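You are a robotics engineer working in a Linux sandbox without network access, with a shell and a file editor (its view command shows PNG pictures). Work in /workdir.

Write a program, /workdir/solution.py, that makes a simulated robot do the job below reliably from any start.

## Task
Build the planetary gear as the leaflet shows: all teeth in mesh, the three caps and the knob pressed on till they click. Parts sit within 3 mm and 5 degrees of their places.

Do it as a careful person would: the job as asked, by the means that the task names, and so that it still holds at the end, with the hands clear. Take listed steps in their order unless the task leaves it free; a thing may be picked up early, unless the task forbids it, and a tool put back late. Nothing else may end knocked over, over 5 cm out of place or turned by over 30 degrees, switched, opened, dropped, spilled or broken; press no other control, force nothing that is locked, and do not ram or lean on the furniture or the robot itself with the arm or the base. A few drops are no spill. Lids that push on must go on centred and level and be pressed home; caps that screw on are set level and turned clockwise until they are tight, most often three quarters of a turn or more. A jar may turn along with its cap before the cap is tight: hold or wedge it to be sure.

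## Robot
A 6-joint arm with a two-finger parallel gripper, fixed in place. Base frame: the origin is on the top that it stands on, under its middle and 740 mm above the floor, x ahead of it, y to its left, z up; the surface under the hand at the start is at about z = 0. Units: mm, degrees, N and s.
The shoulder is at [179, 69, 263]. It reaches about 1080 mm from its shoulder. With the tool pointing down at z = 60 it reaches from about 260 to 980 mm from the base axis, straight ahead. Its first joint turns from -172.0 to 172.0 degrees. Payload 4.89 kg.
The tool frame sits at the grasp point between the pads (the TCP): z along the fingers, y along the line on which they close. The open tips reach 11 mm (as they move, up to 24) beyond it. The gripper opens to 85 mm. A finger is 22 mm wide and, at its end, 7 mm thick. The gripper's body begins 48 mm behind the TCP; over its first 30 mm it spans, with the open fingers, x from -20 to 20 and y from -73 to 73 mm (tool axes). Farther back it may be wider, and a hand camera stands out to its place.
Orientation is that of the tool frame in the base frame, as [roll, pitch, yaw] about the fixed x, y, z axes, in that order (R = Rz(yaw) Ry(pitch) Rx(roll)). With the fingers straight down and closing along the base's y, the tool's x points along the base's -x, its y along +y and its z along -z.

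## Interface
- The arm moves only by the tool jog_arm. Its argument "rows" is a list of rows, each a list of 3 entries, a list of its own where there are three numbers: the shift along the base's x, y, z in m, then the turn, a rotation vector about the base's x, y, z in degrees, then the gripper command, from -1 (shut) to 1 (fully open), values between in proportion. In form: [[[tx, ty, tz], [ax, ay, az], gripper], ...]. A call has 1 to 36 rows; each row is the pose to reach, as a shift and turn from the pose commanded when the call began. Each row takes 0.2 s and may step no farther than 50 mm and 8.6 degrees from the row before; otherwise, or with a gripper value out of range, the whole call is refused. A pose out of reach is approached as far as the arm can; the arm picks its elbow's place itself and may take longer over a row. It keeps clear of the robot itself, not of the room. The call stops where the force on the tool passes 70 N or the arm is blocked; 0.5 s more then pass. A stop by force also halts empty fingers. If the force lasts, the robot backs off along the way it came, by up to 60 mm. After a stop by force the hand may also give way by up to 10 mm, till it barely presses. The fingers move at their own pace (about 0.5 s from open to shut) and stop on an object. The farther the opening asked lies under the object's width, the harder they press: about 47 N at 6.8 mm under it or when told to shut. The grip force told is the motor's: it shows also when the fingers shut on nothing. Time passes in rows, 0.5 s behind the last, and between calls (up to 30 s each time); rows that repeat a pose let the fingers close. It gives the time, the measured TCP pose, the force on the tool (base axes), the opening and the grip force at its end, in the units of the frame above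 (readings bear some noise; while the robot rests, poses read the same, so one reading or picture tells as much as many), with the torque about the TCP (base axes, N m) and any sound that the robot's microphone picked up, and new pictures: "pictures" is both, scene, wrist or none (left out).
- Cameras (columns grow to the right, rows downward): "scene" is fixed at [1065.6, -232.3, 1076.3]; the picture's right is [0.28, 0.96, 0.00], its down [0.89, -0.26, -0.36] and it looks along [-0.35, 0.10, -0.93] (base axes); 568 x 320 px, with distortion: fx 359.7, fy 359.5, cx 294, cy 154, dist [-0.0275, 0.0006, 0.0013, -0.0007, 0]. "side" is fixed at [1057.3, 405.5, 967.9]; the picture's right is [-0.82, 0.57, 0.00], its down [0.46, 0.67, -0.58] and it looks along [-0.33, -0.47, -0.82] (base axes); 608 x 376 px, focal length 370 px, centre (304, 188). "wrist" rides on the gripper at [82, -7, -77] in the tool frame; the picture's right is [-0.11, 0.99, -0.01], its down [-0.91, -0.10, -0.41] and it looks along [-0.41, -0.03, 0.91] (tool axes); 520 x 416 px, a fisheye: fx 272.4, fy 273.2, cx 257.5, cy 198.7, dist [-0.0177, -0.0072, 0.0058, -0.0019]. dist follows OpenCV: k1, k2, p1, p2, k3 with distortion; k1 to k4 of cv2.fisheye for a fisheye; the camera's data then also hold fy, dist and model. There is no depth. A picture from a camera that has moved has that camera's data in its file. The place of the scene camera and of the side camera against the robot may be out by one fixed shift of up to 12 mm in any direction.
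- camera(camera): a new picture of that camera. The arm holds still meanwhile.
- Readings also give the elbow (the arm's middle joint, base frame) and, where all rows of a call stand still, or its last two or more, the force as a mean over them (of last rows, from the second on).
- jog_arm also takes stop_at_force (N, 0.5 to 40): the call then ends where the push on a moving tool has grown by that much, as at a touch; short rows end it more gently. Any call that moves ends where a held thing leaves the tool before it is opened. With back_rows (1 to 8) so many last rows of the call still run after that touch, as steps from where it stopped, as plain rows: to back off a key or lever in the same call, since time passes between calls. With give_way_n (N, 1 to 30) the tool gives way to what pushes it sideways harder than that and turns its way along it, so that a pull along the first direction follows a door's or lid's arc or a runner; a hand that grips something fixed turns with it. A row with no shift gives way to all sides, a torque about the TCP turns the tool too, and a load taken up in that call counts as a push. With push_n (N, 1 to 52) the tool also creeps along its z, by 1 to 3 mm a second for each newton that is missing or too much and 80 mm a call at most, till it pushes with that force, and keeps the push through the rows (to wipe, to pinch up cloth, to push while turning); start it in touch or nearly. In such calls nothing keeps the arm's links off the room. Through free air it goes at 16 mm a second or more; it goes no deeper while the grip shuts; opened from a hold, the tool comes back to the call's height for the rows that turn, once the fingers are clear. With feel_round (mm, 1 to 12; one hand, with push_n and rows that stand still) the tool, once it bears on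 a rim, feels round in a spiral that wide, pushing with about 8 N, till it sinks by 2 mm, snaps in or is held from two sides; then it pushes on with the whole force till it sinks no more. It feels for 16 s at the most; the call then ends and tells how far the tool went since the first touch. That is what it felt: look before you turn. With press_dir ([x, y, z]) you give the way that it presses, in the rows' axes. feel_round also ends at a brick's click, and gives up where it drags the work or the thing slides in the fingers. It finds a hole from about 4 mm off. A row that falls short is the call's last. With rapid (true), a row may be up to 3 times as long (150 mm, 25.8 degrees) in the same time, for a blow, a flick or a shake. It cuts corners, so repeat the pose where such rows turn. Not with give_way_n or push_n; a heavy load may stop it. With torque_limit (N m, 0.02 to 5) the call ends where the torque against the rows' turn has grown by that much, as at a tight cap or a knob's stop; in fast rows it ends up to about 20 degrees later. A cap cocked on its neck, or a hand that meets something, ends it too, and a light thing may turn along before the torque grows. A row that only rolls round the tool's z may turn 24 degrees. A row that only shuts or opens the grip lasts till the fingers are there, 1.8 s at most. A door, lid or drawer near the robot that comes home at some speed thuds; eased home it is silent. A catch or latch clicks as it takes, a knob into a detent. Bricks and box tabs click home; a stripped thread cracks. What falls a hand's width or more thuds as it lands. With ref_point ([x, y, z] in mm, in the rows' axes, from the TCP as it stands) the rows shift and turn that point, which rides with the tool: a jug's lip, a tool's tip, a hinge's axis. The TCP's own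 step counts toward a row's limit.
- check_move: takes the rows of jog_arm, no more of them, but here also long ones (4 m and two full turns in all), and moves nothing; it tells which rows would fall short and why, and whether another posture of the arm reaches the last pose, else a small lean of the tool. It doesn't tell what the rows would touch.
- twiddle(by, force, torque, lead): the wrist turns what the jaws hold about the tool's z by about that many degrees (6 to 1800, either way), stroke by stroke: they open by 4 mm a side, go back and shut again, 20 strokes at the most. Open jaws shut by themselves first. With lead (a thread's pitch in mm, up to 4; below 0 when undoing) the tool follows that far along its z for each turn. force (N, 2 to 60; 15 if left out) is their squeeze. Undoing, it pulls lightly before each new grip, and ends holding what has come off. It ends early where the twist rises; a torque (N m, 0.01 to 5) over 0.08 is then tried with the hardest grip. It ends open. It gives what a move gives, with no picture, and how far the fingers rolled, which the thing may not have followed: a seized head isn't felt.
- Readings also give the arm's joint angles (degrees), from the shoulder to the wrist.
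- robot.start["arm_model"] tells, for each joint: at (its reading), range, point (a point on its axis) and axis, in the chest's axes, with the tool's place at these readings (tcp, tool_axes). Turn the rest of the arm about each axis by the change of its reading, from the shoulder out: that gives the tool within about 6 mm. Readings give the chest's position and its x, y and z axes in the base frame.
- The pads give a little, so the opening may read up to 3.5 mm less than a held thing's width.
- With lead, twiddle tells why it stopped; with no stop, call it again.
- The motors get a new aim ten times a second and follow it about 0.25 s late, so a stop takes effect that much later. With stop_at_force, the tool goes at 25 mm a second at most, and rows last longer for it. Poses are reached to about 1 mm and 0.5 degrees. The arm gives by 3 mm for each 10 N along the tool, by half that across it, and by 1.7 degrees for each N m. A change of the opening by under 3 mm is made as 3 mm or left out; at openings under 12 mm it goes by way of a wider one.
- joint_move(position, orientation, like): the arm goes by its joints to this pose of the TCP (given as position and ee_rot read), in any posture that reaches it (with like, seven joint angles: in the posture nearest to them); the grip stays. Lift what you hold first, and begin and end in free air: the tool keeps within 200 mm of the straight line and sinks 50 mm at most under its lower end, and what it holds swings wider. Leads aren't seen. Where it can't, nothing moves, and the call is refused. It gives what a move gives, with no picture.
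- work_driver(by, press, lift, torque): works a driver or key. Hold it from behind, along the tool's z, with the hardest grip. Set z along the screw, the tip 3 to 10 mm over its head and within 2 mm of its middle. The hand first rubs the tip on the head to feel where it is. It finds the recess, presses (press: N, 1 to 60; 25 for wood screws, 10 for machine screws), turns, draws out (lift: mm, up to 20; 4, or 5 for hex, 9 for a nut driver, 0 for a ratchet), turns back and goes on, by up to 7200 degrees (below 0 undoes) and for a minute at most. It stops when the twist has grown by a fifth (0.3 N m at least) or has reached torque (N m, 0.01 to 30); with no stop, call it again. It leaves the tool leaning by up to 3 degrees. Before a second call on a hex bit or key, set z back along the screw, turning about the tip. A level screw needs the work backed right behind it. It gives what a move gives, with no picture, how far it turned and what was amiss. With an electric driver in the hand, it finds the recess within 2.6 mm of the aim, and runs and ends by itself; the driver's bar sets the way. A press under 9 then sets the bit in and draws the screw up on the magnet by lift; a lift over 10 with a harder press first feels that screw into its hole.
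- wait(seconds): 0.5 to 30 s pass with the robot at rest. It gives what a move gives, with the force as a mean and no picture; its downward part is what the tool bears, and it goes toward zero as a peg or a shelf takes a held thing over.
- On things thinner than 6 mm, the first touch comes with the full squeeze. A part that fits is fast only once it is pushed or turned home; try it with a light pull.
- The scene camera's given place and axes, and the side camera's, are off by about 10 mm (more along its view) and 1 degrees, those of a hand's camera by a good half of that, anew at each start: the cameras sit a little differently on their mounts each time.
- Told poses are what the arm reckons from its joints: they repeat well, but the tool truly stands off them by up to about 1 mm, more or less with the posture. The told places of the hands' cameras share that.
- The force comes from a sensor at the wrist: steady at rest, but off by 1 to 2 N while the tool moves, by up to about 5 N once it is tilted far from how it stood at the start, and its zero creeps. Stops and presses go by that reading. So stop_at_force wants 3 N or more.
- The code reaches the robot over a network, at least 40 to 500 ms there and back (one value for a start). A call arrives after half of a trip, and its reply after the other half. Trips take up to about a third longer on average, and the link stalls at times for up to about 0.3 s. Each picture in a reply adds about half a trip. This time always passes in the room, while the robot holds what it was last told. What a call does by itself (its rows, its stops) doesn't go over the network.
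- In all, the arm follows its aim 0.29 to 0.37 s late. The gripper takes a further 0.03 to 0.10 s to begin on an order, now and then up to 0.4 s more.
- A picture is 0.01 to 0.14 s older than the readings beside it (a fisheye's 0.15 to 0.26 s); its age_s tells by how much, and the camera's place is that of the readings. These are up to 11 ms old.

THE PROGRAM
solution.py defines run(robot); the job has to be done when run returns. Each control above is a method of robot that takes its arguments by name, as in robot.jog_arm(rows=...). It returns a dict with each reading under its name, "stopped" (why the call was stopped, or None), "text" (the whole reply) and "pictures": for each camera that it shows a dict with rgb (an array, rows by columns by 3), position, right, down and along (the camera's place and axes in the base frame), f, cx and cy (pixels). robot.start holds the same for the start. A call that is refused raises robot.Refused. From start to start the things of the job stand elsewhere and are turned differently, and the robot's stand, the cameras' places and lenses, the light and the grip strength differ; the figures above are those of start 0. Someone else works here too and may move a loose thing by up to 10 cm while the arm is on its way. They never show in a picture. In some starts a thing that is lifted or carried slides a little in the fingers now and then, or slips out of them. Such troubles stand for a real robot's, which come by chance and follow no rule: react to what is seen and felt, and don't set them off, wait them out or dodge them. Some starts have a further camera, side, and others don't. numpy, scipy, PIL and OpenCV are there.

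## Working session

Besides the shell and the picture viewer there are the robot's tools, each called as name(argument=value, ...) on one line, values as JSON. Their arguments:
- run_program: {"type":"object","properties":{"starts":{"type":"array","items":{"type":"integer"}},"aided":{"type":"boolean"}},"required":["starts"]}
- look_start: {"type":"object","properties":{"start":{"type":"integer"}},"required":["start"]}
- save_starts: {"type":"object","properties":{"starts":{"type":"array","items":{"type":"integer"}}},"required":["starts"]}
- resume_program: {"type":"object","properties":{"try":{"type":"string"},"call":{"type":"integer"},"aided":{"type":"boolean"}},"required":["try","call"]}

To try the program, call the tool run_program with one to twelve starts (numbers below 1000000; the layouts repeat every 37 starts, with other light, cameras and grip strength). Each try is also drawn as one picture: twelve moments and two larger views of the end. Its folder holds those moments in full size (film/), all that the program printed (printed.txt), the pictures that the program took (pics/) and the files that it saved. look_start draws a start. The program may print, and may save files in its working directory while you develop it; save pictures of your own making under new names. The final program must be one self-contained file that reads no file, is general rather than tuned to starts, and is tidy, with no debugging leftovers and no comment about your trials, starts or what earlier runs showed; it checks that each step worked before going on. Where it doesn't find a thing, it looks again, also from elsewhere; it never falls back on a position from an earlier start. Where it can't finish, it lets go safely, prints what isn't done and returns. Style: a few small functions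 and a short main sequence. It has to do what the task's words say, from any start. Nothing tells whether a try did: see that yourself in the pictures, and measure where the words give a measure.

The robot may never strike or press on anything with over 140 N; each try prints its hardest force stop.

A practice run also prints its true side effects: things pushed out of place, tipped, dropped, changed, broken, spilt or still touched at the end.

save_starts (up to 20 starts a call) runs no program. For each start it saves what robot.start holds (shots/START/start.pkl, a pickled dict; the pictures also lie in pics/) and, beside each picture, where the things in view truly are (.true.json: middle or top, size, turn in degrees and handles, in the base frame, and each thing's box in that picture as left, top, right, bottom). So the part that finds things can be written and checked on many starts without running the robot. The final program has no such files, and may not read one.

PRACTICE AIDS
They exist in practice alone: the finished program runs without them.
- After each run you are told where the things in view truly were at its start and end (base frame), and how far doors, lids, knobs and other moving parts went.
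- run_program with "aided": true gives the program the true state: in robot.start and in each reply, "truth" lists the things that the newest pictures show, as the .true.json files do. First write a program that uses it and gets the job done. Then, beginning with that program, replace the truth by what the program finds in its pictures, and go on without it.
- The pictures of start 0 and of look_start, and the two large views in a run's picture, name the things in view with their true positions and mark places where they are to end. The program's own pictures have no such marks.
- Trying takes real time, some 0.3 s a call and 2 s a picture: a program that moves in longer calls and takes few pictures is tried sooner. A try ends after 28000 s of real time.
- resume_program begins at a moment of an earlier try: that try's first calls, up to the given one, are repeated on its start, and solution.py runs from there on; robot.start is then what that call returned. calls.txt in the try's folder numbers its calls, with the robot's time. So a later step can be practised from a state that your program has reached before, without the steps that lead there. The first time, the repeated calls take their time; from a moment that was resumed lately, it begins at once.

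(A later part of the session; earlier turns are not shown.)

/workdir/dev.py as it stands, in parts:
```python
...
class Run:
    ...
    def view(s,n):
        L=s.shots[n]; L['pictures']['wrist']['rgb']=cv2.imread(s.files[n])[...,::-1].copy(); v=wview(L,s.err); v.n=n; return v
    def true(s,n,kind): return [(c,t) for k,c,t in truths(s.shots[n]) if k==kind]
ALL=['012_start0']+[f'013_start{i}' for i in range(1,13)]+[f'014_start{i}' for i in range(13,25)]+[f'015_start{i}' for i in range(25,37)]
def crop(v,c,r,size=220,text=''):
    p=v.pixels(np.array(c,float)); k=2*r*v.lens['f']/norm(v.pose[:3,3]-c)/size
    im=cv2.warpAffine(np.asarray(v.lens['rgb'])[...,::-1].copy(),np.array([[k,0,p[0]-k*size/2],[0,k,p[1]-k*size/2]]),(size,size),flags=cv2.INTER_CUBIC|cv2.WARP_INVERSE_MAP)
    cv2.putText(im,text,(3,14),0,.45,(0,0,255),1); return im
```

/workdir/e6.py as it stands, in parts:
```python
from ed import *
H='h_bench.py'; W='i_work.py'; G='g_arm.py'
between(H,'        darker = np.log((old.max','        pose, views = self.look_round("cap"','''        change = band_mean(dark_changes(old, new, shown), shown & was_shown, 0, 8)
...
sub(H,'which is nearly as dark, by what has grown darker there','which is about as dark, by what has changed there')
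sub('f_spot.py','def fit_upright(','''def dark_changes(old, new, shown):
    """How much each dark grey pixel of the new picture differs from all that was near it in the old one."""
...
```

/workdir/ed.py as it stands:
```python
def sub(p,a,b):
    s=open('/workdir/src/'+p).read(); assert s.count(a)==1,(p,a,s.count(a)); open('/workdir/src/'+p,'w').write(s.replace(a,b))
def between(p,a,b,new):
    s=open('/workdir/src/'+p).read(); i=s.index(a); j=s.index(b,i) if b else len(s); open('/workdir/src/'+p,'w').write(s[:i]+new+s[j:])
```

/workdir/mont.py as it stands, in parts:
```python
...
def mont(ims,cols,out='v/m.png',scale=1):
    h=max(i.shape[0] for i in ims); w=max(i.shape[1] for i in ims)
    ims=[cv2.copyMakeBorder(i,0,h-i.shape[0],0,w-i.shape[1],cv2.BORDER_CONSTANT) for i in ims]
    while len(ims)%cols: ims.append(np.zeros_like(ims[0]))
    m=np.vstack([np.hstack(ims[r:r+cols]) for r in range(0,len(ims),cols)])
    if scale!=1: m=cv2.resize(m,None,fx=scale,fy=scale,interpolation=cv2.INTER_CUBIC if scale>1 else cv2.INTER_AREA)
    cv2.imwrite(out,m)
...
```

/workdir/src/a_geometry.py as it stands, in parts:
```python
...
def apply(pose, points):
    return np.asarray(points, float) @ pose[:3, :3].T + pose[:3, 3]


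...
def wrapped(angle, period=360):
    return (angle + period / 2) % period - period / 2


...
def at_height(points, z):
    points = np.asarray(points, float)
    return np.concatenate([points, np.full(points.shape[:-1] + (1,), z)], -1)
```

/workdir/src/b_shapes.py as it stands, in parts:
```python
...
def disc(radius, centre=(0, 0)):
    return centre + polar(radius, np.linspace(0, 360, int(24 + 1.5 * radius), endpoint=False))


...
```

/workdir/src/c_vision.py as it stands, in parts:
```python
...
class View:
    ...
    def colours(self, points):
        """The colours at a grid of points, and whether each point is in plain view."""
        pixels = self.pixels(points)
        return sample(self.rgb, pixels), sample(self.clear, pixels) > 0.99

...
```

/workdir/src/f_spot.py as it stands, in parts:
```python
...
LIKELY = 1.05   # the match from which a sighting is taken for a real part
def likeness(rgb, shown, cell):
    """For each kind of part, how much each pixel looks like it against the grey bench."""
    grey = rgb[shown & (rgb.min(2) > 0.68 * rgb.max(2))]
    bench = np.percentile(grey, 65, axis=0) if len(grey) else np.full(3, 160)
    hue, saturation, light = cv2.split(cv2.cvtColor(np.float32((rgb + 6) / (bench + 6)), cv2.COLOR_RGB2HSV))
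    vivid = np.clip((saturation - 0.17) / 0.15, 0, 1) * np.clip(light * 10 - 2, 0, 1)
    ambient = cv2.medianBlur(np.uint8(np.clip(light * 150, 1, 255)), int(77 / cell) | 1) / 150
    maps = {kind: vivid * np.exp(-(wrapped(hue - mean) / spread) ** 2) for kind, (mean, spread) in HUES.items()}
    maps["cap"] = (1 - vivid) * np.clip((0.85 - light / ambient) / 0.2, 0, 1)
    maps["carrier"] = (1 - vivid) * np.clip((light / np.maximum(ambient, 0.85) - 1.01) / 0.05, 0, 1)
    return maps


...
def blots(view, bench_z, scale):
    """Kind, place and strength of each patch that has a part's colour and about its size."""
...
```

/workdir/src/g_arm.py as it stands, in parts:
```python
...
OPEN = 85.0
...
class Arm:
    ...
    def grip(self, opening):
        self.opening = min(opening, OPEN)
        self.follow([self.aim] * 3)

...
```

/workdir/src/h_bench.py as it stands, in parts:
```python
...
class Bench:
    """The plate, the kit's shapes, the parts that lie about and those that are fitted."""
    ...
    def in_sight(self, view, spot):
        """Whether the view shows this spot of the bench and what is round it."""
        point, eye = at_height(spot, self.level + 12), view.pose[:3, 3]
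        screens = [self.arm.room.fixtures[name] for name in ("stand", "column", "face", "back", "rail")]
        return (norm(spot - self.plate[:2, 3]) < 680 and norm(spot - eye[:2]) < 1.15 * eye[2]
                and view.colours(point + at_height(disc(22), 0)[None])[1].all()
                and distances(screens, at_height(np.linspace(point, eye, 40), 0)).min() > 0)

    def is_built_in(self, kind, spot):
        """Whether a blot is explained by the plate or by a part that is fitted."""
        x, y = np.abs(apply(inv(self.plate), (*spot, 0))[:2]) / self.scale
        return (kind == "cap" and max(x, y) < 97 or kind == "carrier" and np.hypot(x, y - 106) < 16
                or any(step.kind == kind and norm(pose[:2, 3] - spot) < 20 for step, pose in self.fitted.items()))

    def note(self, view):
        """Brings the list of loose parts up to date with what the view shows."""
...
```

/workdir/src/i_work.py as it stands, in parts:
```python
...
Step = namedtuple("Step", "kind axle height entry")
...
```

```bash
cd /workdir && cat mont.py; cat > t1.py <<'E'
from dev import *
ims=[]
for r,ns in (('023_start4',(40,41,42)),('023_start10',(53,54,55))):
    R=Run(r)
    for n in ns:
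        v=R.view(n); c=R.true(n,'carrier')[0][0]; ims.append(crop(v,c,130,400,f'{r} {n}'))
mont(ims,3)
E
OMP_NUM_THREADS=1 python3 t1.py
```

```text
import sys,cv2,numpy as np,glob
def mont(ims,cols,out='v/m.png',scale=1):
    h=max(i.shape[0] for i in ims); w=max(i.shape[1] for i in ims)
    ims=[cv2.copyMakeBorder(i,0,h-i.shape[0],0,w-i.shape[1],cv2.BORDER_CONSTANT) for i in ims]
    while len(ims)%cols: ims.append(np.zeros_like(ims[0]))
    m=np.vstack([np.hstack(ims[r:r+cols]) for r in range(0,len(ims),cols)])
    if scale!=1: m=cv2.resize(m,None,fx=scale,fy=scale,interpolation=cv2.INTER_CUBIC if scale>1 else cv2.INTER_AREA)
    cv2.imwrite(out,m)
if __name__=='__main__':
    mont([cv2.imread(f) for f in sys.argv[3:]],int(sys.argv[1]),scale=float(sys.argv[2]))
```

View /workdir/v/m.png

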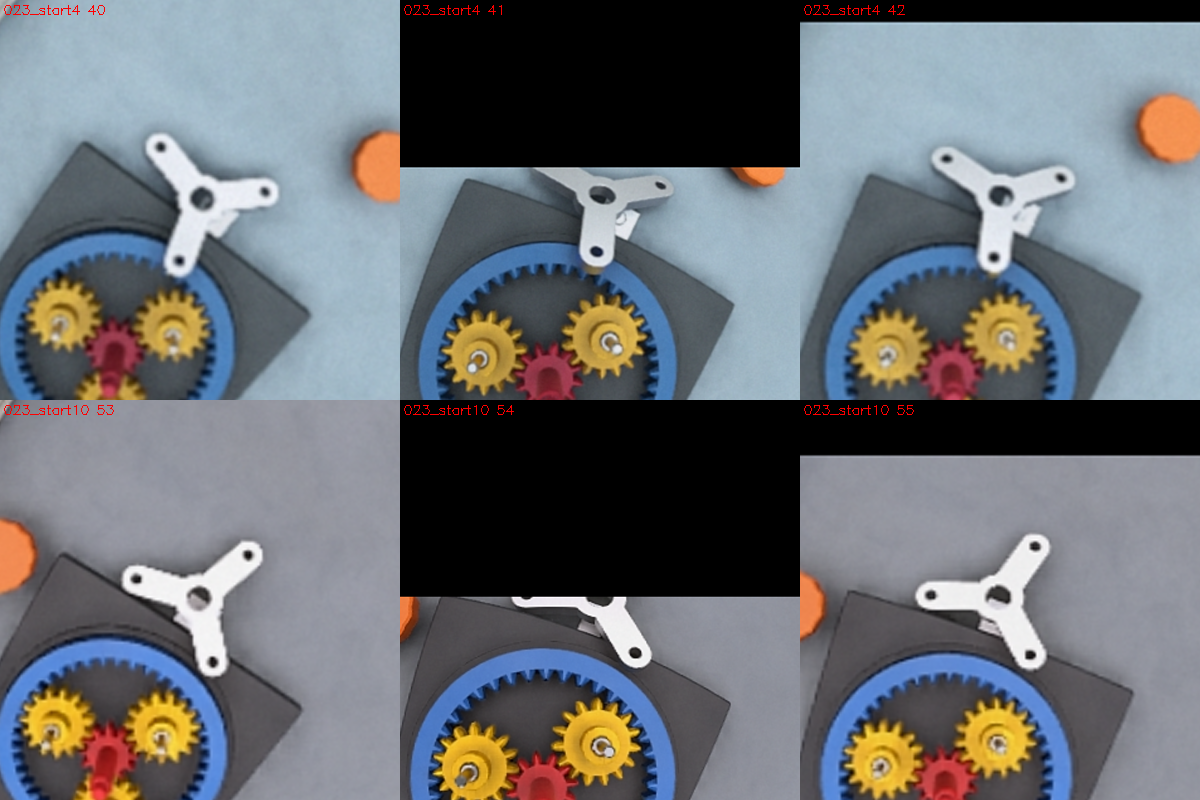

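```bash
cd /workdir && awk '/HARNESS drop cap/{f=1} f' runs/023_start21/log.txt | grep -v -e loose -e 'no route' -e darkness -e seated | cut -c1-170 | head -90; echo; awk '/HARNESS drop knob/{f=1} f' runs/023_start25/log.txt | grep -v -e 'no route' | cut -c1-170 | head -60
```

```text
HARNESS drop cap (735.07,203.73,53.68) yaw -23.2 tilt 0.4 from plate 81
TROUBLE the part slipped out of the fingers 445.9 None
STEP Step(kind='cap', axle=120, height=37, entry=11) 455.8
  change 47 58 [748.22 315.84  14.65] 0.009993475 TRUE-EST [-91.22 -42.84  25.35] yaw 28.0 tilt 0
  examine 59 (734.87,147.67,-9.07) yaw -2.1 tilt 0.0 0.33
  any way 62 (740.15,140.97,-1.43) yaw -148.6 tilt 87.2 0.34 TRUE-EST [ 0.04 -0.05  0.04] yaw 39.0 tilt 90
  ends [63, 64] [0.84 1.   0.7 ]
  chosen 403 510 22 [  -5.18  638.7     7.88  -17.66   16.52 -138.23] 0
  part cap 59 65 (730.38,152.59,-0.95) yaw -148.6 tilt 92.8 0.33 0.11 TRUE-EST [-0.56  0.48  0.33] yaw 39.0 tilt 90
  still 0.07
TROUBLE the cap has moved 508.0 None
STEP Step(kind='cap', axle=120, height=37, entry=11) 518.6
  change 47 68 [750.92 300.95  14.65] 0.008302552 TRUE-EST [-93.92 -27.95  25.35] yaw 28.0 tilt 0
  examine 69 (736.00,145.88,-9.07) yaw 3.0 tilt 0.0 0.31
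  any way 72 (740.04,141.13,-1.42) yaw 49.5 tilt 85.9 0.33 TRUE-EST [ 0.15 -0.19 -0.16] yaw 39.0 tilt 90
  ends [73, 74] [0.76 1.   0.7 ]
  chosen 405 509 22 [  -5.16  638.76    8.11  -17.68   16.49 -138.31] 0
  part cap 69 75 (730.30,152.65,-0.69) yaw 49.5 tilt 94.1 0.33 0.08 TRUE-EST [-0.49  0.41  0.26] yaw 39.0 tilt 90
  still 0.08
TROUBLE the cap has moved 567.6 None
STEP Step(kind='cap', axle=120, height=37, entry=11) 579.2
  change 47 78 [646.61 305.12  14.64] 0.014392821 TRUE-EST [ 10.39 -32.12  25.36] yaw 28.0 tilt 0
  examine 79 (736.34,145.69,-9.07) yaw 4.6 tilt 0.0 0.31
  any way 82 (740.02,141.07,-1.08) yaw -175.6 tilt 87.5 0.35 TRUE-EST [ 0.09 -0.21 -0.27] yaw 39.0 tilt 90
  ends [83, 84] [0.79 1.   0.7 ]
  chosen 403 504 22 [  -5.23  637.55    7.91  -17.49   16.7  -137.63] 0
  part cap 79 85 (730.29,152.74,-0.69) yaw -175.6 tilt 92.5 0.35 0.08 TRUE-EST [-0.41  0.4   0.05] yaw 39.0 tilt 90
  still 0.06
TROUBLE the cap has moved 629.1 None
STEP Step(kind='cap', axle=120, height=37, entry=11) 640.3
  change 47 88 [755.14 296.14  14.65] 0.008561218 TRUE-EST [-98.14 -23.14  25.35] yaw 28.0 tilt 0
  examine 89 (734.97,147.68,-9.07) yaw -0.3 tilt 0.0 0.35
  any way 92 (740.21,140.86,-1.05) yaw 46.3 tilt 88.4 0.35 TRUE-EST [-0.06  0.02 -0.17] yaw 39.0 tilt 90
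  ends [93, 94] [0.81 1.01 0.7 ]
  chosen 401 507 22 [  -5.22  638.14    7.94  -17.56   16.62 -137.89] 0
  part cap 89 95 (730.43,152.52,-0.86) yaw 46.3 tilt 91.6 0.35 0.06 TRUE-EST [-0.58  0.59  0.08] yaw 39.0 tilt 90
  still 0.07
TROUBLE the cap has moved 691.0 None
STEP Step(kind='cap', axle=120, height=37, entry=11) 701.9
  change 47 98 [744.32 313.66  14.65] 0.006599368 TRUE-EST [-87.32 -40.66  25.35] yaw 28.0 tilt 0
  examine 99 (735.39,146.52,-9.07) yaw 0.0 tilt 0.0 0.21
  any way 102 (740.05,140.95,-1.47) yaw 83.8 tilt 86.5 0.33 TRUE-EST [ 0.05 -0.1  -0.02] yaw 39.0 tilt 90
  ends [103, 104] [0.78 1.   0.7 ]
  chosen 404 510 22 [  -5.26  637.28    7.58  -17.44   16.75 -137.47] 0
  part cap 99 105 (730.38,152.62,-0.73) yaw 83.8 tilt 93.5 0.33 0.12 TRUE-EST [-0.47  0.53  0.23] yaw 39.0 tilt 90
  still 0.13
  gripped 16.1 16.3 34.4
TROUBLE the cap has to be stood upright first 759.9 None
  chosen 40 61 24 [-13.58 720.38 -30.91 -55.24 -11.23  -7.69] 0
  aside stopped in row 10: the force on the tool changed by as much as was asked; the commanded pose now lies on the row's line, as far along as the tool got [-2.5  0.2  
STEP Step(kind='cap', axle=120, height=37, entry=11) 783.4
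  change 47 108 [710.19 337.1   14.64] 0.011696663 TRUE-EST [-53.19 -64.1   25.36] yaw 28.0 tilt 0
  examine 109 (627.04,-51.70,-9.07) yaw -8.8 tilt 0.0 0.65
  any way 112 (627.14,-51.58,-7.99) yaw -5.5 tilt 0.6 0.65 TRUE-EST [-0.18 -0.36 -1.01] yaw -11.0 tilt 180
  ends [109] [0.45 0.7 ]
  chosen 487 517 22 [-41.74 422.99 -73.96 -21.99  52.91  63.75] 0
  part cap 109 113 (627.18,-51.80,7.24) yaw -5.5 tilt 179.4 0.65 0.58 TRUE-EST [-0.13 -0.27 -0.24] yaw -11.0 tilt 180
  still 0.64
  gripped 16.1 16.3 33.7
TROUBLE the cap has to be stood upright first 825.4 None
  chosen 281 302 24 [ -4.34 458.66 -44.32   2.71 -31.9   84.88] 0
  aside stopped in row 10: the force on the tool changed by as much as was asked; the commanded pose now lies on the row's line, as far along as the tool got [0.4 0.8 1.3
STEP Step(kind='cap', axle=120, height=37, entry=11) 847.5
  change 47 116 [722.6  328.67  14.65] 0.009604767 TRUE-EST [-65.6  -55.67  25.35] yaw 28.0 tilt 0
  examine 117 (628.70,-48.51,-9.07) yaw 0.0 tilt 0.0 0.27
  any way 120 (628.92,-56.00,-0.13) yaw -15.7 tilt 96.2 0.52 TRUE-EST [-0.11 -0.95 -0.01] yaw -3.0 tilt 86
  ends [121, 122] [0.96 0.08 0.7 ]
  chosen 342 374 22 [-37.32 531.69 -46.34 -41.05  42.15  37.62] 0
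  part cap 117 123 (629.24,-40.92,-1.91) yaw -15.7 tilt 83.8 0.52 0.4 TRUE-EST [-0.05 -0.13  0.05] yaw -3.0 tilt 86
  still 0.53
  gripped 16.1 16.3 35.1
TROUBLE the cap has to be stood upright first 908.6 None
  chosen 12 32 24 [ -7.55 454.43 -29.22   3.35 -23.78  81.74] 0
  aside stopped in row 10: the force on the tool changed by as much as was asked; the commanded pose now lies on the row's line, as far along as the tool got [0.5 0.4 1.1
STEP Step(kind='cap', axle=120, height=37, entry=11) 928.3
  change 47 126 [638.41 287.72  14.65] 0.015199549 TRUE-EST [ 18.59 -14.72  25.35] yaw 28.0 tilt 0
  examine 127 (627.58,-52.79,-9.07) yaw -0.2 tilt 0.0 0.78
  any way 130 (627.71,-52.47,-9.38) yaw -0.5 tilt 0.7 0.65 TRUE-EST [ 0.28 -0.43  0.38] yaw -24.0 tilt 0
  ends [127] [1.02 0.7 ]
  chosen 65 97 22 [-22.58 449.12  -2.78  -1.06   7.93  82.34] 0
  part cap 127 131 (627.72,-52.69,-9.25) yaw -4.3 tilt 0.0 0.63 0.6 TRUE-EST [ 0.28 -0.31  0.25] yaw -24.0 tilt 0
  still 0.63
  gripped 16.1 16.3 34.3
  chosen 0 58 22 [  6.4  598.16  53.11  -3.55   7.18  63.62] 0
  plate seen [ 0.15 -0.19  0.25] [  6.44 598.71  71.    -3.7    7.1   63.8 ]
  down 0 [ 0.34 -0.03  0.62  0.16 -0.25  0.4 ] [-0.8 -0.4  1.4] 16.1 False stopped in row 7: the force on the tool changed by as much a
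  chosen 0 44 0 [  9.07 589.26  59.54   0.    -0.    69.07] 0
  press [718.8 241.2  81.1] [-0.3 -0.2  1.8] False
  press [718.9 241.2  80.9] [-2.4 -0.3  7.4] False
   ! 556 t 993.0 [719.0, 241.1, 79.8] [-179.9, 0.0, 119.8] F [-4.6, -1.2, 12.3] gap 0.0 34.0 snap  

HARNESS drop knob (617.24,241.63,72.05) yaw -3.4 tilt 0.3 from plate 76
TROUBLE the part slipped out of the fingers 603.7 None
  loose 74 knob(539,213)1.3
  seated 75 [ 1.45 -1.2  -0.  ] 0.07 TRUE-EST [-145.07  -66.35  -70.34] yaw -43.0 tilt 180
  loose 75 knob(539,213)1.3
STEP Step(kind='knob', axle=None, height=58, entry=11) 613.9
  loose 76 knob(538,212)1.2
  examine 76 (538.03,212.25,-10.15) yaw 2.7 tilt 0.0 0.24
  any way 79 (538.31,214.16,13.35) yaw -35.4 tilt 179.6 0.44 TRUE-EST [-0.3  -0.24  0.65] yaw -43.0 tilt 180
  chosen 487 548 52 [-15.59 376.45 -74.67 -24.35  52.13  60.17] 0
  part knob 76 80 (538.33,213.99,13.30) yaw -35.4 tilt 179.6 0.44 0.18 TRUE-EST [-0.32 -0.07  0.7 ] yaw -43.0 tilt 180
  still 0.41
  gripped 46.0 45.8 50.3
TROUBLE the knob has to be stood upright first 660.1 None
  chosen 229 251 54 [  0.69 474.54 -74.35  -0.76 -48.    91.03] 0
  aside stopped in row 10: the force on the tool changed by as much as was asked; the commanded pose now lies on the row's line, as far along as the tool got [-3.3 -3.2  
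  loose 81 knob(634,-21)1.0
  seated 82 [-1.39 -0.28  0.  ] 0.05 TRUE-EST [ -50.07 -300.35  -70.34] yaw 46.0 tilt 0
  loose 82 knob(634,-21)1.0
STEP Step(kind='knob', axle=None, height=58, entry=11) 683.6
  loose 83 knob(636,-22)1.2
  loose 84 knob(634,-19)1.4
  examine 84 (633.79,-19.48,-10.15) yaw -6.7 tilt 0.0 0.44
  any way 87 (633.97,-19.96,-9.37) yaw -134.8 tilt 0.3 0.39 TRUE-EST [-0.92 -0.05 -0.63] yaw 46.0 tilt 0
  chosen 39 67 52 [ -15.49  457.27   -0.13    0.25    0.01 -135.73] 0
  part knob 84 88 (634.01,-19.96,-9.39) yaw -126.7 tilt 0.3 0.39 0.01 TRUE-EST [50.05  0.96 -0.61] yaw 46.0 tilt 0
  still 0.03
TROUBLE the knob has moved 720.9 None
  loose 89 
  seated 90 [-1.41  1.48  0.  ] 0.05 TRUE-EST [   0.93 -299.35  -70.34] yaw 46.0 tilt 0
  loose 90 
STEP Step(kind='knob', axle=None, height=58, entry=11) 732.4
  loose 91 knob(687,-21)1.1
  loose 92 planet(686,-20)1.0
  loose 93 planet(686,-20)1.0
  loose 94 knob(685,-19)1.1
  loose 95 knob(685,-19)1.1
  loose 96 knob(685,-19)1.1
  loose 97 knob(686,-21)1.1 carrier(673,303)1.0
  loose 98 knob(683,-19)1.2 carrier(673,303)1.0
  loose 99 knob(683,-19)1.2 carrier(673,303)1.0
  loose 100 carrier(704,265)1.0 knob(683,-19)1.2
  loose 101 knob(687,-19)1.1 carrier(701,305)1.0
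  loose 102 knob(685,-18)1.1 carrier(701,305)1.0
TROUBLE no knob is in sight 792.9 None
  loose 103 knob(685,-18)1.1 carrier(701,305)1.0
  seated 104 [ 2.19 -1.01 -0.  ] 0.06 TRUE-EST [   0.93 -299.35  -70.34] yaw 46.0 tilt 0
  loose 104 knob(685,-18)1.1
STEP Step(kind='knob', axle=None, height=58, entry=11) 806.2
  loose 105 knob(685,-19)1.4
  examine 105 (684.57,-19.29,-10.15) yaw -3.0 tilt 0.0 0.48
  any way 108 (684.91,-19.34,-9.66) yaw 16.1 tilt 0.2 0.44 TRUE-EST [-0.87  0.31 -0.34] yaw 46.0 tilt 0
  chosen 39 66 52 [-14.12 509.68  -0.38   0.23  -0.07 104.74] 0
  part knob 105 109 (684.90,-19.38,-9.57) yaw 23.1 tilt 0.2 0.44 0.38 TRUE-EST [-0.86  0.36 -0.43] yaw 46.0 tilt 0
  still 0.39
  gripped 46.0 46.1 49.9
  chosen 0 37 52 [ 12.86 569.36  71.6    0.07  -0.   102.  ] 0
  plate seen [ 0.17 -0.59  0.64] [ 12.93 569.44  89.16   0.08  -0.12 102.03]
  down 0 [-0.13  0.02  1.59 -0.11 -0.04  0.04] [-0.7  0.1  0.2] 46.0 False stopped in row 7: the force on the tool changed by as much a
  seated 112 [ 0.1  -1.13 -0.  ] 0.39 TRUE-EST [-0.07 -0.35  1.66] yaw 69.0 tilt 0
```

```bash
cd /workdir && cat > t1.py <<'E'
from dev import *
ims=[]
R=Run('023_start25')
for n in (84,91,92,93,98,105):
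    v=R.view(n); c=R.true(n,'knob')[0][0]; ims.append(np.asarray(v.lens['rgb'])[...,::-1].copy())
    print(n,v.colours((c+(0,0,11))[None,None])[0],[(k,s.round(),round(float(m),2)) for k,s,m in blots(v,R.level,R.scale) if norm(s-c[:2])<30])
mont(ims,3,scale=.8)
E
OMP_NUM_THREADS=1 python3 t1.py
```

```text
84 [[[254.31 203.21 131.65]]] [('knob', array([631., -21.]), 0.85)]
91 [[[253.82 219.14 141.77]]] [('planet', array([686., -31.]), 0.55), ('knob', array([686., -21.]), 0.59), ('cap', array([696.,   7.]), 0.49)]
92 [[[254.88 227.72 138.43]]] [('planet', array([686., -20.]), 0.89)]
93 [[[0. 0. 0.]]] []
98 [[[254.93 211.57 134.93]]] [('knob', array([681., -19.]), 0.73)]
105 [[[254.49 199.27 125.19]]] [('knob', array([687., -18.]), 0.9)]
```

View /workdir/v/m.png

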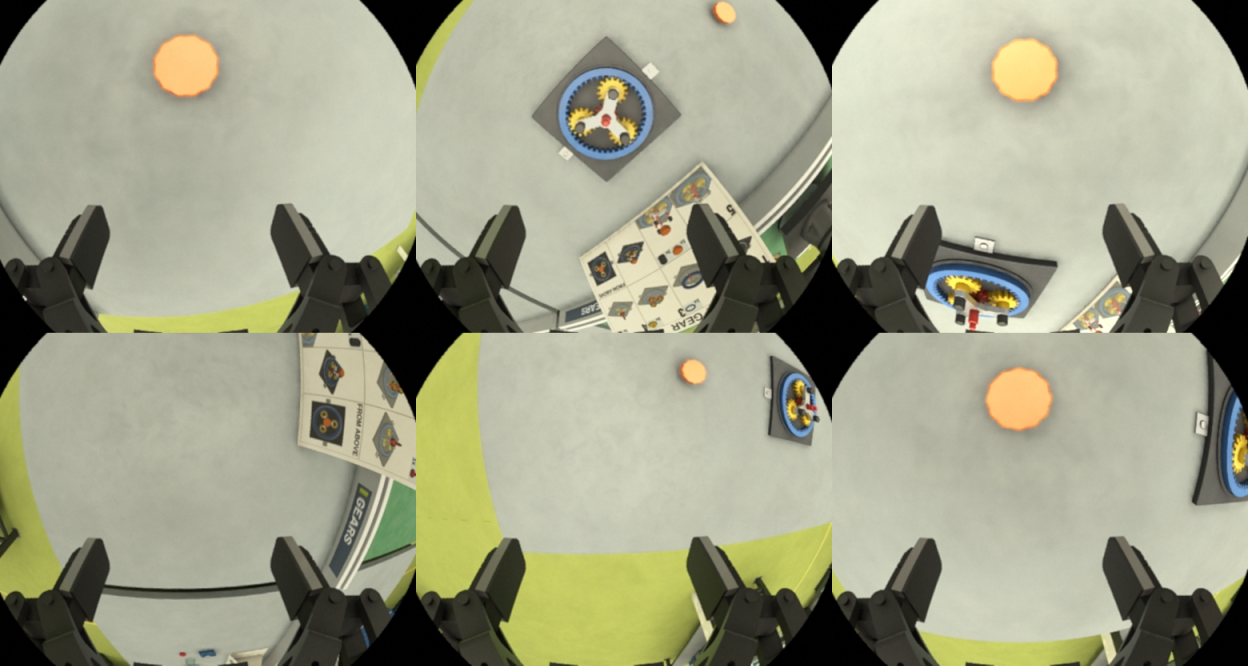

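```bash
cd /workdir && cat > t1.py <<'E'
from dev import *
for r in ALL:
    R=Run(r); out={'planet':[], 'knob':[],'sun':[]}; H={'planet':[], 'knob':[],'sun':[]}
    for n in range(len(R.shots)):
        v=R.view(n)
        for k,rad,dz in (('planet',15,1),('knob',12,11.5),('sun',11,-20)):
            for c,t in R.true(n,k):
                rgb,sh=v.colours((c+at_height(disc(rad),dz))[None])
                if sh.all() and norm(c[:2]-v.pose[:2,3])<1.1*(v.pose[2,3]-c[2]):
                    hsv=cv2.cvtColor(np.float32(rgb/255),cv2.COLOR_RGB2HSV)[0]; m=hsv[:,1]>.25
                    if m.mean()>.6: out[k].append((rgb[0,:,0]>250).mean()); H[k].append(np.median(wrapped(hsv[m,0])))
    print(r,*[f"{k} clip {np.mean(np.array(o)>.5):.2f} hue {np.percentile(H[k],[3,50,100]).round()} |" for k,o in out.items()])
E
OMP_NUM_THREADS=1 python3 t1.py
```

```text
012_start0 planet clip 0.08 hue [36. 42. 48.] | knob clip 0.43 hue [18. 22. 26.] | sun clip 0.00 hue [-1. -1. 20.] |
013_start1 planet clip 0.00 hue [41. 43. 47.] | knob clip 0.50 hue [19. 20. 23.] | sun clip 0.00 hue [-10.  -9.  -9.] |
013_start2 planet clip 0.02 hue [32. 45. 48.] | knob clip 0.73 hue [30. 37. 48.] | sun clip 0.00 hue [-6. -6. 33.] |
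013_start3 planet clip 0.06 hue [41. 43. 51.] | knob clip 0.27 hue [25. 28. 36.] | sun clip 0.06 hue [ 0.  1. 27.] |
013_start4 planet clip 0.00 hue [40. 43. 45.] | knob clip 0.18 hue [20. 23. 26.] | sun clip 0.00 hue [-11. -11.  22.] |
013_start5 planet clip 0.00 hue [45. 46. 50.] | knob clip 0.16 hue [27. 29. 36.] | sun clip 0.00 hue [-10. -10. -10.] |
013_start6 planet clip 0.00 hue [41. 43. 44.] | knob clip 0.00 hue [29. 32. 33.] | sun clip 0.00 hue [-2. -1. 31.] |
013_start7 planet clip 0.07 hue [52. 57. 61.] | knob clip 0.04 hue [35. 36. 37.] | sun clip 0.00 hue [ 9. 10. 10.] |
013_start8 planet clip 0.07 hue [42. 46. 49.] | knob clip 0.11 hue [24. 26. 30.] | sun clip 0.00 hue [ 3.  3. 26.] |
013_start9 planet clip 0.20 hue [37. 40. 46.] | knob clip 0.58 hue [14. 17. 22.] | sun clip 0.11 hue [-4. -4. 16.] |
013_start10 planet clip 0.14 hue [36. 43. 49.] | knob clip 0.55 hue [18. 21. 24.] | sun clip 0.06 hue [-1. -1. 20.] |
013_start11 planet clip 0.06 hue [47. 49. 56.] | knob clip 0.78 hue [24. 27. 33.] | sun clip 0.00 hue [5. 6. 6.] |
013_start12 planet clip 0.00 hue [33. 42. 45.] | knob clip 0.29 hue [20. 25. 29.] | sun clip 0.00 hue [-5. -5. 26.] |
014_start13 planet clip 0.02 hue [31. 43. 48.] | knob clip 0.00 hue [21. 24. 25.] | sun clip 0.00 hue [-0. -0. 22.] |
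014_start14 planet clip 0.00 hue [40. 43. 47.] | knob clip 0.64 hue [16. 20. 24.] | sun clip 0.00 hue [-0.  0. 17.] |
014_start15 planet clip 0.56 hue [45. 50. 58.] | knob clip 0.73 hue [35. 37. 40.] | sun clip 0.00 hue [7. 7. 7.] |
014_start16 planet clip 0.37 hue [33. 42. 54.] | knob clip 0.15 hue [17. 22. 27.] | sun clip 0.00 hue [ 3.  3. 21.] |
014_start17 planet clip 0.36 hue [50. 53. 59.] | knob clip 0.25 hue [30. 34. 37.] | sun clip 0.06 hue [11. 12. 34.] |
014_start18 planet clip 0.00 hue [ 9. 51. 53.] | knob clip 0.00 hue [29. 30. 31.] | sun clip 0.00 hue [8. 9. 9.] |
014_start19 planet clip 0.00 hue [36. 42. 43.] | knob clip 0.33 hue [22. 24. 27.] | sun clip 0.00 hue [-6. -5. 23.] |
014_start20 planet clip 0.49 hue [44. 45. 57.] | knob clip 0.67 hue [23. 30. 36.] | sun clip 0.14 hue [ 1.  1. 27.] |
014_start21 planet clip 0.00 hue [44. 46. 50.] | knob clip 0.19 hue [21. 25. 27.] | sun clip 0.00 hue [ 7.  8. 23.] |
014_start22 planet clip 0.00 hue [26. 51. 52.] | knob clip 0.13 hue [27. 30. 31.] | sun clip 0.00 hue [8. 9. 9.] |
014_start23 planet clip 0.05 hue [39. 41. 47.] | knob clip 0.17 hue [25. 25. 28.] | sun clip 0.00 hue [0. 1. 1.] |
014_start24 planet clip 0.00 hue [34. 45. 47.] | knob clip 0.00 hue [24. 26. 29.] | sun clip 0.00 hue [ 2.  2. 26.] |
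015_start25 planet clip 0.18 hue [36. 47. 59.] | knob clip 0.65 hue [21. 34. 46.] | sun clip 0.07 hue [ 7.  8. 35.] |
015_start26 planet clip 0.48 hue [38. 44. 58.] | knob clip 0.21 hue [23. 26. 30.] | sun clip 0.00 hue [-1. -0. 25.] |
015_start27 planet clip 0.00 hue [42. 44. 47.] | knob clip 0.35 hue [23. 28. 31.] | sun clip 0.00 hue [ 8.  8. 24.] |
015_start28 planet clip 0.05 hue [32. 37. 47.] | knob clip 0.40 hue [22. 23. 27.] | sun clip 0.00 hue [-12. -12.  -1.] |
015_start29 planet clip 0.34 hue [38. 40. 44.] | knob clip 0.38 hue [21. 25. 29.] | sun clip 0.11 hue [-2. -1. 25.] |
015_start30 planet clip 0.00 hue [53. 55. 61.] | knob clip 0.07 hue [31. 36. 42.] | sun clip 0.00 hue [ 4.  4. 34.] |
015_start31 planet clip 0.00 hue [38. 48. 51.] | knob clip 0.00 hue [22. 24. 25.] | sun clip 0.00 hue [ 6.  7. 23.] |
015_start32 planet clip 0.00 hue [38. 46. 49.] | knob clip 0.00 hue [16. 18. 19.] | sun clip 0.00 hue [ 6.  7. 17.] |
015_start33 planet clip 0.02 hue [40. 43. 46.] | knob clip 0.73 hue [18. 28. 33.] | sun clip 0.08 hue [-6. -6. 27.] |
015_start34 planet clip 0.00 hue [52. 53. 55.] | knob clip 0.00 hue [33. 33. 33.] | sun clip 0.00 hue [10. 11. 11.] |
015_start35 planet clip 0.00 hue [41. 43. 48.] | knob clip 0.00 hue [26. 28. 31.] | sun clip 0.00 hue [ 3.  4. 28.] |
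015_start36 planet clip 0.05 hue [38. 45. 51.] | knob clip 0.40 hue [20. 26. 28.] | sun clip 0.11 hue [ 1.  2. 21.] |
```

```bash
cd /workdir && cat > t2.py <<'E'
from dev import *
import dev
from collections import Counter
from types import SimpleNamespace as NS
dev.log=lambda *a:None
old=dev.likeness
def new(rgb,shown,cell):
    m=old(rgb,shown,cell); m['knob']=np.maximum(m['knob'],m['planet']*(rgb[...,0]>250)); return {k:m[k] for k in ('planet','knob')}
def old2(*a):
    m=old(*a); return {k:m[k] for k in ('planet','knob')}
C={f:Counter() for f in ('old','new')}
for r in ['013_start2','013_start9','014_start15','014_start16','014_start17','014_start20','015_start25','015_start26','015_start29','023_start25']:
    R=Run(r); b=Bench.__new__(Bench); b.__dict__.update(plate=R.plate,scale=R.scale,level=R.level,shapes=R.shapes,fitted={},mishaps=set(),arm=NS(room=NS(fixtures=R.fixtures)))
    seated={x[2]:x for x in R.rec if x[0]=='seated'}
    for n in range(6,len(R.shots)):
        v=R.view(n)
        if n in seated: b.fitted[Step(seated[n][1],n,0,0)]=seated[n][4]
        for name,f in (('old',old2),('new',new)):
            dev.likeness=f; b.loose=[]; b.note(v)
            used=[]
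            for k in ('planet','knob'):
                for c,t in R.true(n,k):
                    if c[2]<R.level+20 and b.in_sight(v,c[:2]):
                        s=[p for p in b.loose if norm(p.pose[:2,3]-c[:2])<22]; used+=s
                        key=(k,s[0].kind if s else None,bool(s and s[0].match>LIKELY)); C[name][key]+=1
                        if s and s[0].kind!=k: print(name,r,n,key,round(s[0].match,2),round(norm(v.pose[:3,3]-c)))
            for p in b.loose:
                if not any(p is u for u in used) and p.match>LIKELY and v.gap>60: C[name]['phantom',p.kind]+=1; print(name,r,n,'phantom',p.kind,round(p.match,2),round(norm(p.pose[:2,3]-R.plate[:2,3])))
for k,c in C.items(): print(k,sorted(c.items(),key=str))
E
time OMP_NUM_THREADS=1 python3 t2.py
```

```text
old 013_start2 52 ('knob', 'planet', False) 1.04 244
old 014_start15 40 ('knob', 'planet', False) 1.03 483
old 014_start16 13 phantom planet 1.39 184
new 014_start16 13 phantom planet 1.39 184
old 014_start17 23 phantom planet 1.44 388
new 014_start17 23 phantom planet 1.44 388
old 015_start26 23 phantom planet 1.41 332
new 015_start26 23 phantom planet 1.41 332
old 023_start25 7 ('knob', 'planet', False) 0.89 495
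old 023_start25 13 ('knob', 'planet', False) 0.99 362
old 023_start25 89 ('knob', 'planet', False) 0.76 363
old 023_start25 92 ('knob', 'planet', False) 0.95 161
old [(('knob', 'knob', False), 7), (('knob', 'knob', True), 144), (('knob', 'planet', False), 6), (('knob', None, False), 2), (('phantom', 'planet'), 3), (('planet', 'planet', True), 145)]
new [(('knob', 'knob', False), 1), (('knob', 'knob', True), 156), (('knob', None, False), 2), (('phantom', 'planet'), 3), (('planet', 'planet', True), 145)]
real	1m14.797s
user	1m17.777s
sys	0m1.529s
```

```bash
cd /workdir && python3 - <<'E'
from ed import *
sub('f_spot.py','''    maps["cap"] = (1''','''    maps["knob"] = np.maximum(maps["knob"], maps["planet"] * (rgb[..., 0] > 250))   # glare turns orange into yellow
    maps["cap"] = (1''')
sub('g_arm.py','self.opening = min(opening, OPEN)','self.opening = np.clip(opening, 0, OPEN)')
sub('h_bench.py','''        """Whether a blot is explained by the plate or by a part that is fitted."""
        x, y = np.abs(apply(inv(self.plate), (*spot, 0))[:2]) / self.scale
        return (kind == "cap" and max(x, y) < 97 or kind == "carrier" and np.hypot(x, y - 106) < 16
''','''        """Whether a blot is explained by the dark plate, its white lugs or a part that is fitted."""
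        x, y = np.abs(apply(inv(self.plate), (*spot, 0))[:2]) / self.scale
        return (kind == "cap" and max(x, y) < 97
                or kind == "carrier" and kind not in self.mishaps and np.hypot(x, y - 106) < 16
''')
E
cat > t1.py <<'E'
from dev import *
import dev
from types import SimpleNamespace as NS
dev.log=lambda *a:None
for r,ns in (('023_start4',range(30,50)),('023_start10',range(45,62)),('023_start34',range(6,40))):
    R=Run(r); b=Bench.__new__(Bench); b.__dict__.update(plate=R.plate,scale=R.scale,level=R.level,shapes=R.shapes,fitted={},mishaps={'carrier'},arm=NS(room=NS(fixtures=R.fixtures)))
    for n in ns:
        v=R.view(n); b.loose=[]; b.note(v); T=R.true(n,'carrier')
        print(r,n,T and T[0][0],[(p.kind,p.pose[:2,3].round(),round(float(p.match),2)) for p in b.loose if norm(p.pose[:2,3]-R.plate[:2,3])<150 and p.kind in('carrier','cap')],[(s.round(),round(float(m),2)) for k,s,m in blots(v,R.level,R.scale) if k=='carrier' and norm(s-R.plate[:2,3])<150])
E
OMP_NUM_THREADS=1 python3 t1.py | grep -v '\[\] \[\]$'
```

```text
023_start4 30 [549.03  50.26   5.  ] [('carrier', array([656., -63.]), 0.58)] [(array([656., -63.]), 0.46)]
023_start4 31 [549.03  50.26   5.  ] [('carrier', array([ 720., -289.]), 0.69)] [(array([ 602., -296.]), 0.58), (array([ 720., -289.]), 0.56)]
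023_start4 34 [549.03  50.26   5.  ] [('cap', array([ 761., -265.]), 1.02)] []
023_start4 35 [549.03  50.26   5.  ] [] [(array([721., -52.]), 0.79), (array([ 704., -292.]), 0.63), (array([ 534., -197.]), 0.45)]
023_start4 36 [549.03  50.26   5.  ] [] [(array([661., -58.]), 0.77), (array([771., -83.]), 0.71), (array([ 531., -225.]), 0.55), (array([ 696., -288.]), 0.47)]
023_start4 37 [549.03  50.26   5.  ] [('cap', array([594., -70.]), 0.66), ('cap', array([699., -68.]), 0.57)] [(array([ 524., -175.]), 0.41)]
023_start4 38 [549.03  50.26   5.  ] [] [(array([678., -27.]), 0.74)]
023_start4 40 [637.14 -59.91  15.  ] [('carrier', array([639., -59.]), 1.24), ('carrier', array([ 715., -288.]), 0.6), ('carrier', array([ 583., -286.]), 0.55)] [(array([640., -58.]), 0.74), (array([ 583., -286.]), 0.42), (array([ 715., -288.]), 0.41)]
023_start4 41 [637.14 -59.91  15.  ] [('carrier', array([ 711., -288.]), 0.68), ('carrier', array([ 584., -296.]), 0.57), ('carrier', array([ 524., -191.]), 0.57), ('cap', array([666., -46.]), 0.6)] [(array([636., -56.]), 0.72), (array([ 711., -288.]), 0.52), (array([ 524., -191.]), 0.5), (array([ 584., -296.]), 0.41)]
023_start4 42 [637.14 -59.91  15.  ] [('carrier', array([637., -57.]), 1.27), ('carrier', array([ 523., -169.]), 0.61), ('carrier', array([ 658., -286.]), 0.54), ('carrier', array([ 718., -296.]), 0.49)] [(array([638., -59.]), 0.77), (array([ 523., -169.]), 0.49), (array([ 658., -286.]), 0.42), (array([ 718., -296.]), 0.4)]
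023_start4 43 [637.14 -59.91  15.  ] [('carrier', array([641., -66.]), 1.19), ('carrier', array([ 654., -115.]), 0.77)] [(array([ 712., -295.]), 0.78), (array([639., -65.]), 0.74), (array([ 634., -295.]), 0.69), (array([ 654., -115.]), 0.51)]
023_start4 44 [637.14 -59.91  15.  ] [('carrier', array([ 699., -295.]), 0.66)] [(array([ 569., -295.]), 0.64), (array([ 699., -295.]), 0.48)]
023_start4 45 [637.14 -59.91  15.  ] [('carrier', array([637., -70.]), 1.08)] [(array([639., -68.]), 0.71)]
023_start4 46 [637.14 -59.91  15.  ] [('carrier', array([634., -63.]), 1.22), ('carrier', array([ 716., -290.]), 0.58)] [(array([636., -62.]), 0.72), (array([ 716., -290.]), 0.46)]
023_start4 47 [637.14 -59.91  15.  ] [('carrier', array([ 713., -298.]), 0.62), ('carrier', array([ 586., -303.]), 0.6)] [(array([ 531., -200.]), 0.87), (array([ 713., -298.]), 0.52), (array([ 586., -303.]), 0.43)]
023_start4 49 [637.14 -59.91  15.  ] [('carrier', array([645., -66.]), 1.14), ('cap', array([561., -73.]), 1.01), ('carrier', array([ 661., -115.]), 0.81)] [(array([644., -65.]), 0.72), (array([ 529., -115.]), 0.65), (array([ 661., -115.]), 0.52)]
023_start10 45 [576.29 284.99  -2.  ] [] [(array([ 701., -191.]), 0.58)]
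023_start10 46 [576.29 284.99  -2.  ] [('carrier', array([ 698., -188.]), 0.58)] [(array([ 548., -113.]), 0.46), (array([ 698., -188.]), 0.43)]
023_start10 47 [576.29 284.99  -2.  ] [] [(array([ 698., -191.]), 0.58)]
023_start10 48 [576.29 284.99  -2.  ] [('carrier', array([549., -22.]), 0.7)] [(array([804.,  15.]), 0.76), (array([732.,  65.]), 0.75), (array([549., -22.]), 0.61)]
023_start10 49 [576.29 284.99  -2.  ] [('carrier', array([545., -97.]), 0.64)] [(array([800., -27.]), 0.73), (array([705.,  63.]), 0.72), (array([547., -27.]), 0.65), (array([545., -97.]), 0.56)]
023_start10 53 [681.16  71.87   8.  ] [('carrier', array([680.,  72.]), 1.31), ('carrier', array([547., -20.]), 0.84), ('cap', array([582.,  50.]), 0.85), ('carrier', array([540., -95.]), 0.53)] [(array([680.,  72.]), 0.81), (array([547., -20.]), 0.73), (array([540., -95.]), 0.48)]
023_start10 54 [681.16  71.87   8.  ] [('carrier', array([546., -34.]), 0.65), ('carrier', array([546., -94.]), 0.61)] [(array([546., -34.]), 0.59), (array([693.,  59.]), 0.57), (array([546., -94.]), 0.52)]
023_start10 55 [681.16  71.87   8.  ] [('carrier', array([681.,  74.]), 1.3), ('carrier', array([547., -21.]), 0.79), ('carrier', array([ 662., -166.]), 0.53)] [(array([679.,  74.]), 0.8), (array([547., -21.]), 0.7), (array([ 662., -166.]), 0.4)]
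023_start10 56 [681.16  71.87   8.  ] [('carrier', array([679.,  66.]), 1.25), ('carrier', array([545., -47.]), 0.81)] [(array([680.,  68.]), 0.78), (array([545., -47.]), 0.65)]
023_start10 58 [681.16  71.87   8.  ] [('cap', array([657.,  87.]), 0.97)] [(array([677.,  67.]), 0.75), (array([545., -33.]), 0.47)]
023_start10 59 [681.16  71.87   8.  ] [('carrier', array([676.,  69.]), 1.27), ('carrier', array([548., -23.]), 0.73), ('cap', array([580.,  55.]), 0.8)] [(array([678.,  70.]), 0.77), (array([548., -23.]), 0.63)]
023_start10 60 [681.16  71.87   8.  ] [('carrier', array([549., -53.]), 0.61), ('carrier', array([ 666., -158.]), 0.54)] [(array([549., -53.]), 0.52), (array([806., -33.]), 0.52), (array([ 666., -158.]), 0.41)]
023_start34 6 [701.89 187.47   2.  ] [('carrier', array([ 550., -197.]), 0.8), ('carrier', array([ 663., -317.]), 0.71), ('carrier', array([ 653., -102.]), 0.59)] [(array([ 780., -190.]), 0.87), (array([ 733., -100.]), 0.8), (array([ 550., -197.]), 0.68), (array([ 663., -317.]), 0.58), (array([ 653., -102.]), 0.47)]
023_start34 7 [701.89 187.47   2.  ] [('carrier', array([ 536., -196.]), 0.79)] [(array([ 636., -328.]), 0.76), (array([ 536., -196.]), 0.68)]
023_start34 8 [701.89 187.47   2.  ] [('cap', array([ 773., -120.]), 1.3), ('carrier', array([667., -96.]), 0.83), ('carrier', array([ 539., -188.]), 0.76)] [(array([667., -96.]), 0.7), (array([ 534., -281.]), 0.67), (array([ 539., -188.]), 0.67)]
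023_start34 9 [701.89 187.47   2.  ] [('cap', array([ 766., -120.]), 1.35), ('carrier', array([ 661., -319.]), 0.81), ('cap', array([ 743., -309.]), 0.93), ('carrier', array([ 548., -216.]), 0.65), ('cap', array([ 708., -306.]), 0.55)] [(array([ 661., -109.]), 0.74), (array([ 661., -319.]), 0.71), (array([ 548., -216.]), 0.52)]
023_start34 10 [701.89 187.47   2.  ] [('cap', array([ 580., -306.]), 0.86), ('carrier', array([ 658., -318.]), 0.58)] [(array([ 720., -338.]), 0.78), (array([ 553., -218.]), 0.67), (array([ 658., -318.]), 0.47)]
023_start34 11 [701.89 187.47   2.  ] [] [(array([ 705., -343.]), 0.64)]
023_start34 12 [701.89 187.47   2.  ] [] [(array([ 701., -339.]), 0.74), (array([ 591., -322.]), 0.48)]
023_start34 13 [701.89 187.47   2.  ] [('cap', array([ 769., -118.]), 1.37)] [(array([ 548., -282.]), 0.98), (array([ 553., -197.]), 0.91), (array([736., -94.]), 0.82), (array([656., -67.]), 0.72)]
023_start34 14 [701.89 187.47   2.  ] [('carrier', array([ 529., -194.]), 0.84), ('carrier', array([ 659., -316.]), 0.55)] [(array([634., -94.]), 0.87), (array([ 529., -194.]), 0.77), (array([ 554., -271.]), 0.44), (array([ 659., -316.]), 0.41)]
023_start34 15 [701.89 187.47   2.  ] [('cap', array([ 771., -117.]), 1.34), ('carrier', array([ 544., -193.]), 0.82), ('carrier', array([ 662., -100.]), 0.57)] [(array([ 779., -143.]), 0.86), (array([ 544., -193.]), 0.75), (array([ 539., -273.]), 0.59), (array([ 662., -100.]), 0.5)]
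023_start34 16 [701.89 187.47   2.  ] [] [(array([ 773., -158.]), 0.93), (array([ 551., -130.]), 0.73), (array([651., -80.]), 0.61)]
023_start34 17 [701.89 187.47   2.  ] [('carrier', array([650., -82.]), 0.65), ('cap', array([ 682., -107.]), 0.67)] [(array([ 775., -165.]), 0.99), (array([ 557., -165.]), 0.81), (array([650., -82.]), 0.59)]
023_start34 18 [701.89 187.47   2.  ] [('carrier', array([ 663., -312.]), 0.55), ('carrier', array([ 665., -104.]), 0.53)] [(array([ 748., -317.]), 0.58), (array([755., -99.]), 0.56), (array([ 663., -312.]), 0.45), (array([ 665., -104.]), 0.43)]
023_start34 19 [701.89 187.47   2.  ] [('carrier', array([ 528., -200.]), 0.82), ('carrier', array([ 660., -315.]), 0.59)] [(array([ 528., -200.]), 0.73), (array([ 770., -283.]), 0.56), (array([ 660., -315.]), 0.49), (array([708., -98.]), 0.45)]
023_start34 20 [701.89 187.47   2.  ] [('carrier', array([665., -99.]), 0.51), ('cap', array([ 717., -111.]), 0.56)] [(array([ 525., -156.]), 0.59), (array([665., -99.]), 0.42)]
023_start34 21 [701.89 187.47   2.  ] [('cap', array([ 713., -110.]), 0.76)] [(array([668., -82.]), 0.49)]
023_start34 22 [701.89 187.47   2.  ] [('cap', array([ 737., -111.]), 0.74)] []
023_start34 23 [701.89 187.47   2.  ] [('cap', array([ 770., -118.]), 1.43), ('carrier', array([ 660., -314.]), 0.87), ('carrier', array([ 525., -199.]), 0.74), ('carrier', array([ 665., -104.]), 0.72)] [(array([ 660., -314.]), 0.75), (array([ 525., -199.]), 0.68), (array([ 665., -104.]), 0.59)]
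023_start34 24 [701.89 187.47   2.  ] [('cap', array([ 769., -117.]), 1.39), ('carrier', array([ 659., -315.]), 0.57)] [(array([ 534., -198.]), 0.97), (array([712., -95.]), 0.89), (array([ 659., -315.]), 0.49)]
023_start34 25 [701.89 187.47   2.  ] [('carrier', array([ 660., -312.]), 0.59)] [(array([ 660., -312.]), 0.48)]
023_start34 26 [701.89 187.47   2.  ] [('cap', array([ 769., -121.]), 1.19)] [(array([ 792., -152.]), 0.85), (array([677., -99.]), 0.42)]
023_start34 29 [701.89 187.47   2.  ] [('cap', array([ 770., -118.]), 1.42), ('carrier', array([ 664., -105.]), 0.61)] [(array([ 529., -195.]), 0.81), (array([ 664., -105.]), 0.51)]
023_start34 30 [701.89 187.47   2.  ] [('cap', array([ 770., -118.]), 1.44), ('carrier', array([ 530., -193.]), 0.8)] [(array([ 535., -288.]), 0.91), (array([ 530., -193.]), 0.73), (array([672., -75.]), 0.54), (array([ 765., -313.]), 0.42)]
023_start34 31 [701.89 187.47   2.  ] [('carrier', array([ 654., -311.]), 0.61)] [(array([ 532., -191.]), 0.9), (array([ 654., -311.]), 0.53)]
023_start34 32 [701.89 187.47   2.  ] [('carrier', array([ 524., -197.]), 0.76), ('cap', array([ 566., -125.]), 0.84)] [(array([ 524., -197.]), 0.7)]
023_start34 33 [701.89 187.47   2.  ] [('cap', array([ 565., -129.]), 0.89), ('carrier', array([ 522., -184.]), 0.51)] [(array([ 522., -184.]), 0.46)]
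023_start34 34 [701.89 187.47   2.  ] [('cap', array([ 770., -117.]), 1.28), ('carrier', array([ 656., -315.]), 0.84), ('carrier', array([ 659., -102.]), 0.84), ('carrier', array([ 539., -260.]), 0.55)] [(array([ 656., -315.]), 0.74), (array([ 659., -102.]), 0.73), (array([ 539., -260.]), 0.49)]
023_start34 35 [701.89 187.47   2.  ] [('carrier', array([ 659., -312.]), 0.63), ('carrier', array([ 662., -104.]), 0.52)] [(array([ 577., -317.]), 0.76), (array([ 659., -312.]), 0.54), (array([ 662., -104.]), 0.44)]
023_start34 36 [701.89 187.47   2.  ] [('cap', array([ 770., -117.]), 1.42), ('carrier', array([ 658., -314.]), 0.85), ('carrier', array([ 663., -104.]), 0.74), ('carrier', array([ 545., -261.]), 0.72)] [(array([ 658., -314.]), 0.73), (array([ 663., -104.]), 0.65), (array([ 545., -261.]), 0.63)]
023_start34 37 [701.89 187.47   2.  ] [('cap', array([ 773., -119.]), 1.34), ('carrier', array([665., -98.]), 0.78)] [(array([665., -98.]), 0.69)]
023_start34 38 [701.89 187.47   2.  ] [('carrier', array([ 655., -317.]), 0.81)] [(array([ 655., -317.]), 0.69), (array([ 660., -100.]), 0.56)]
```

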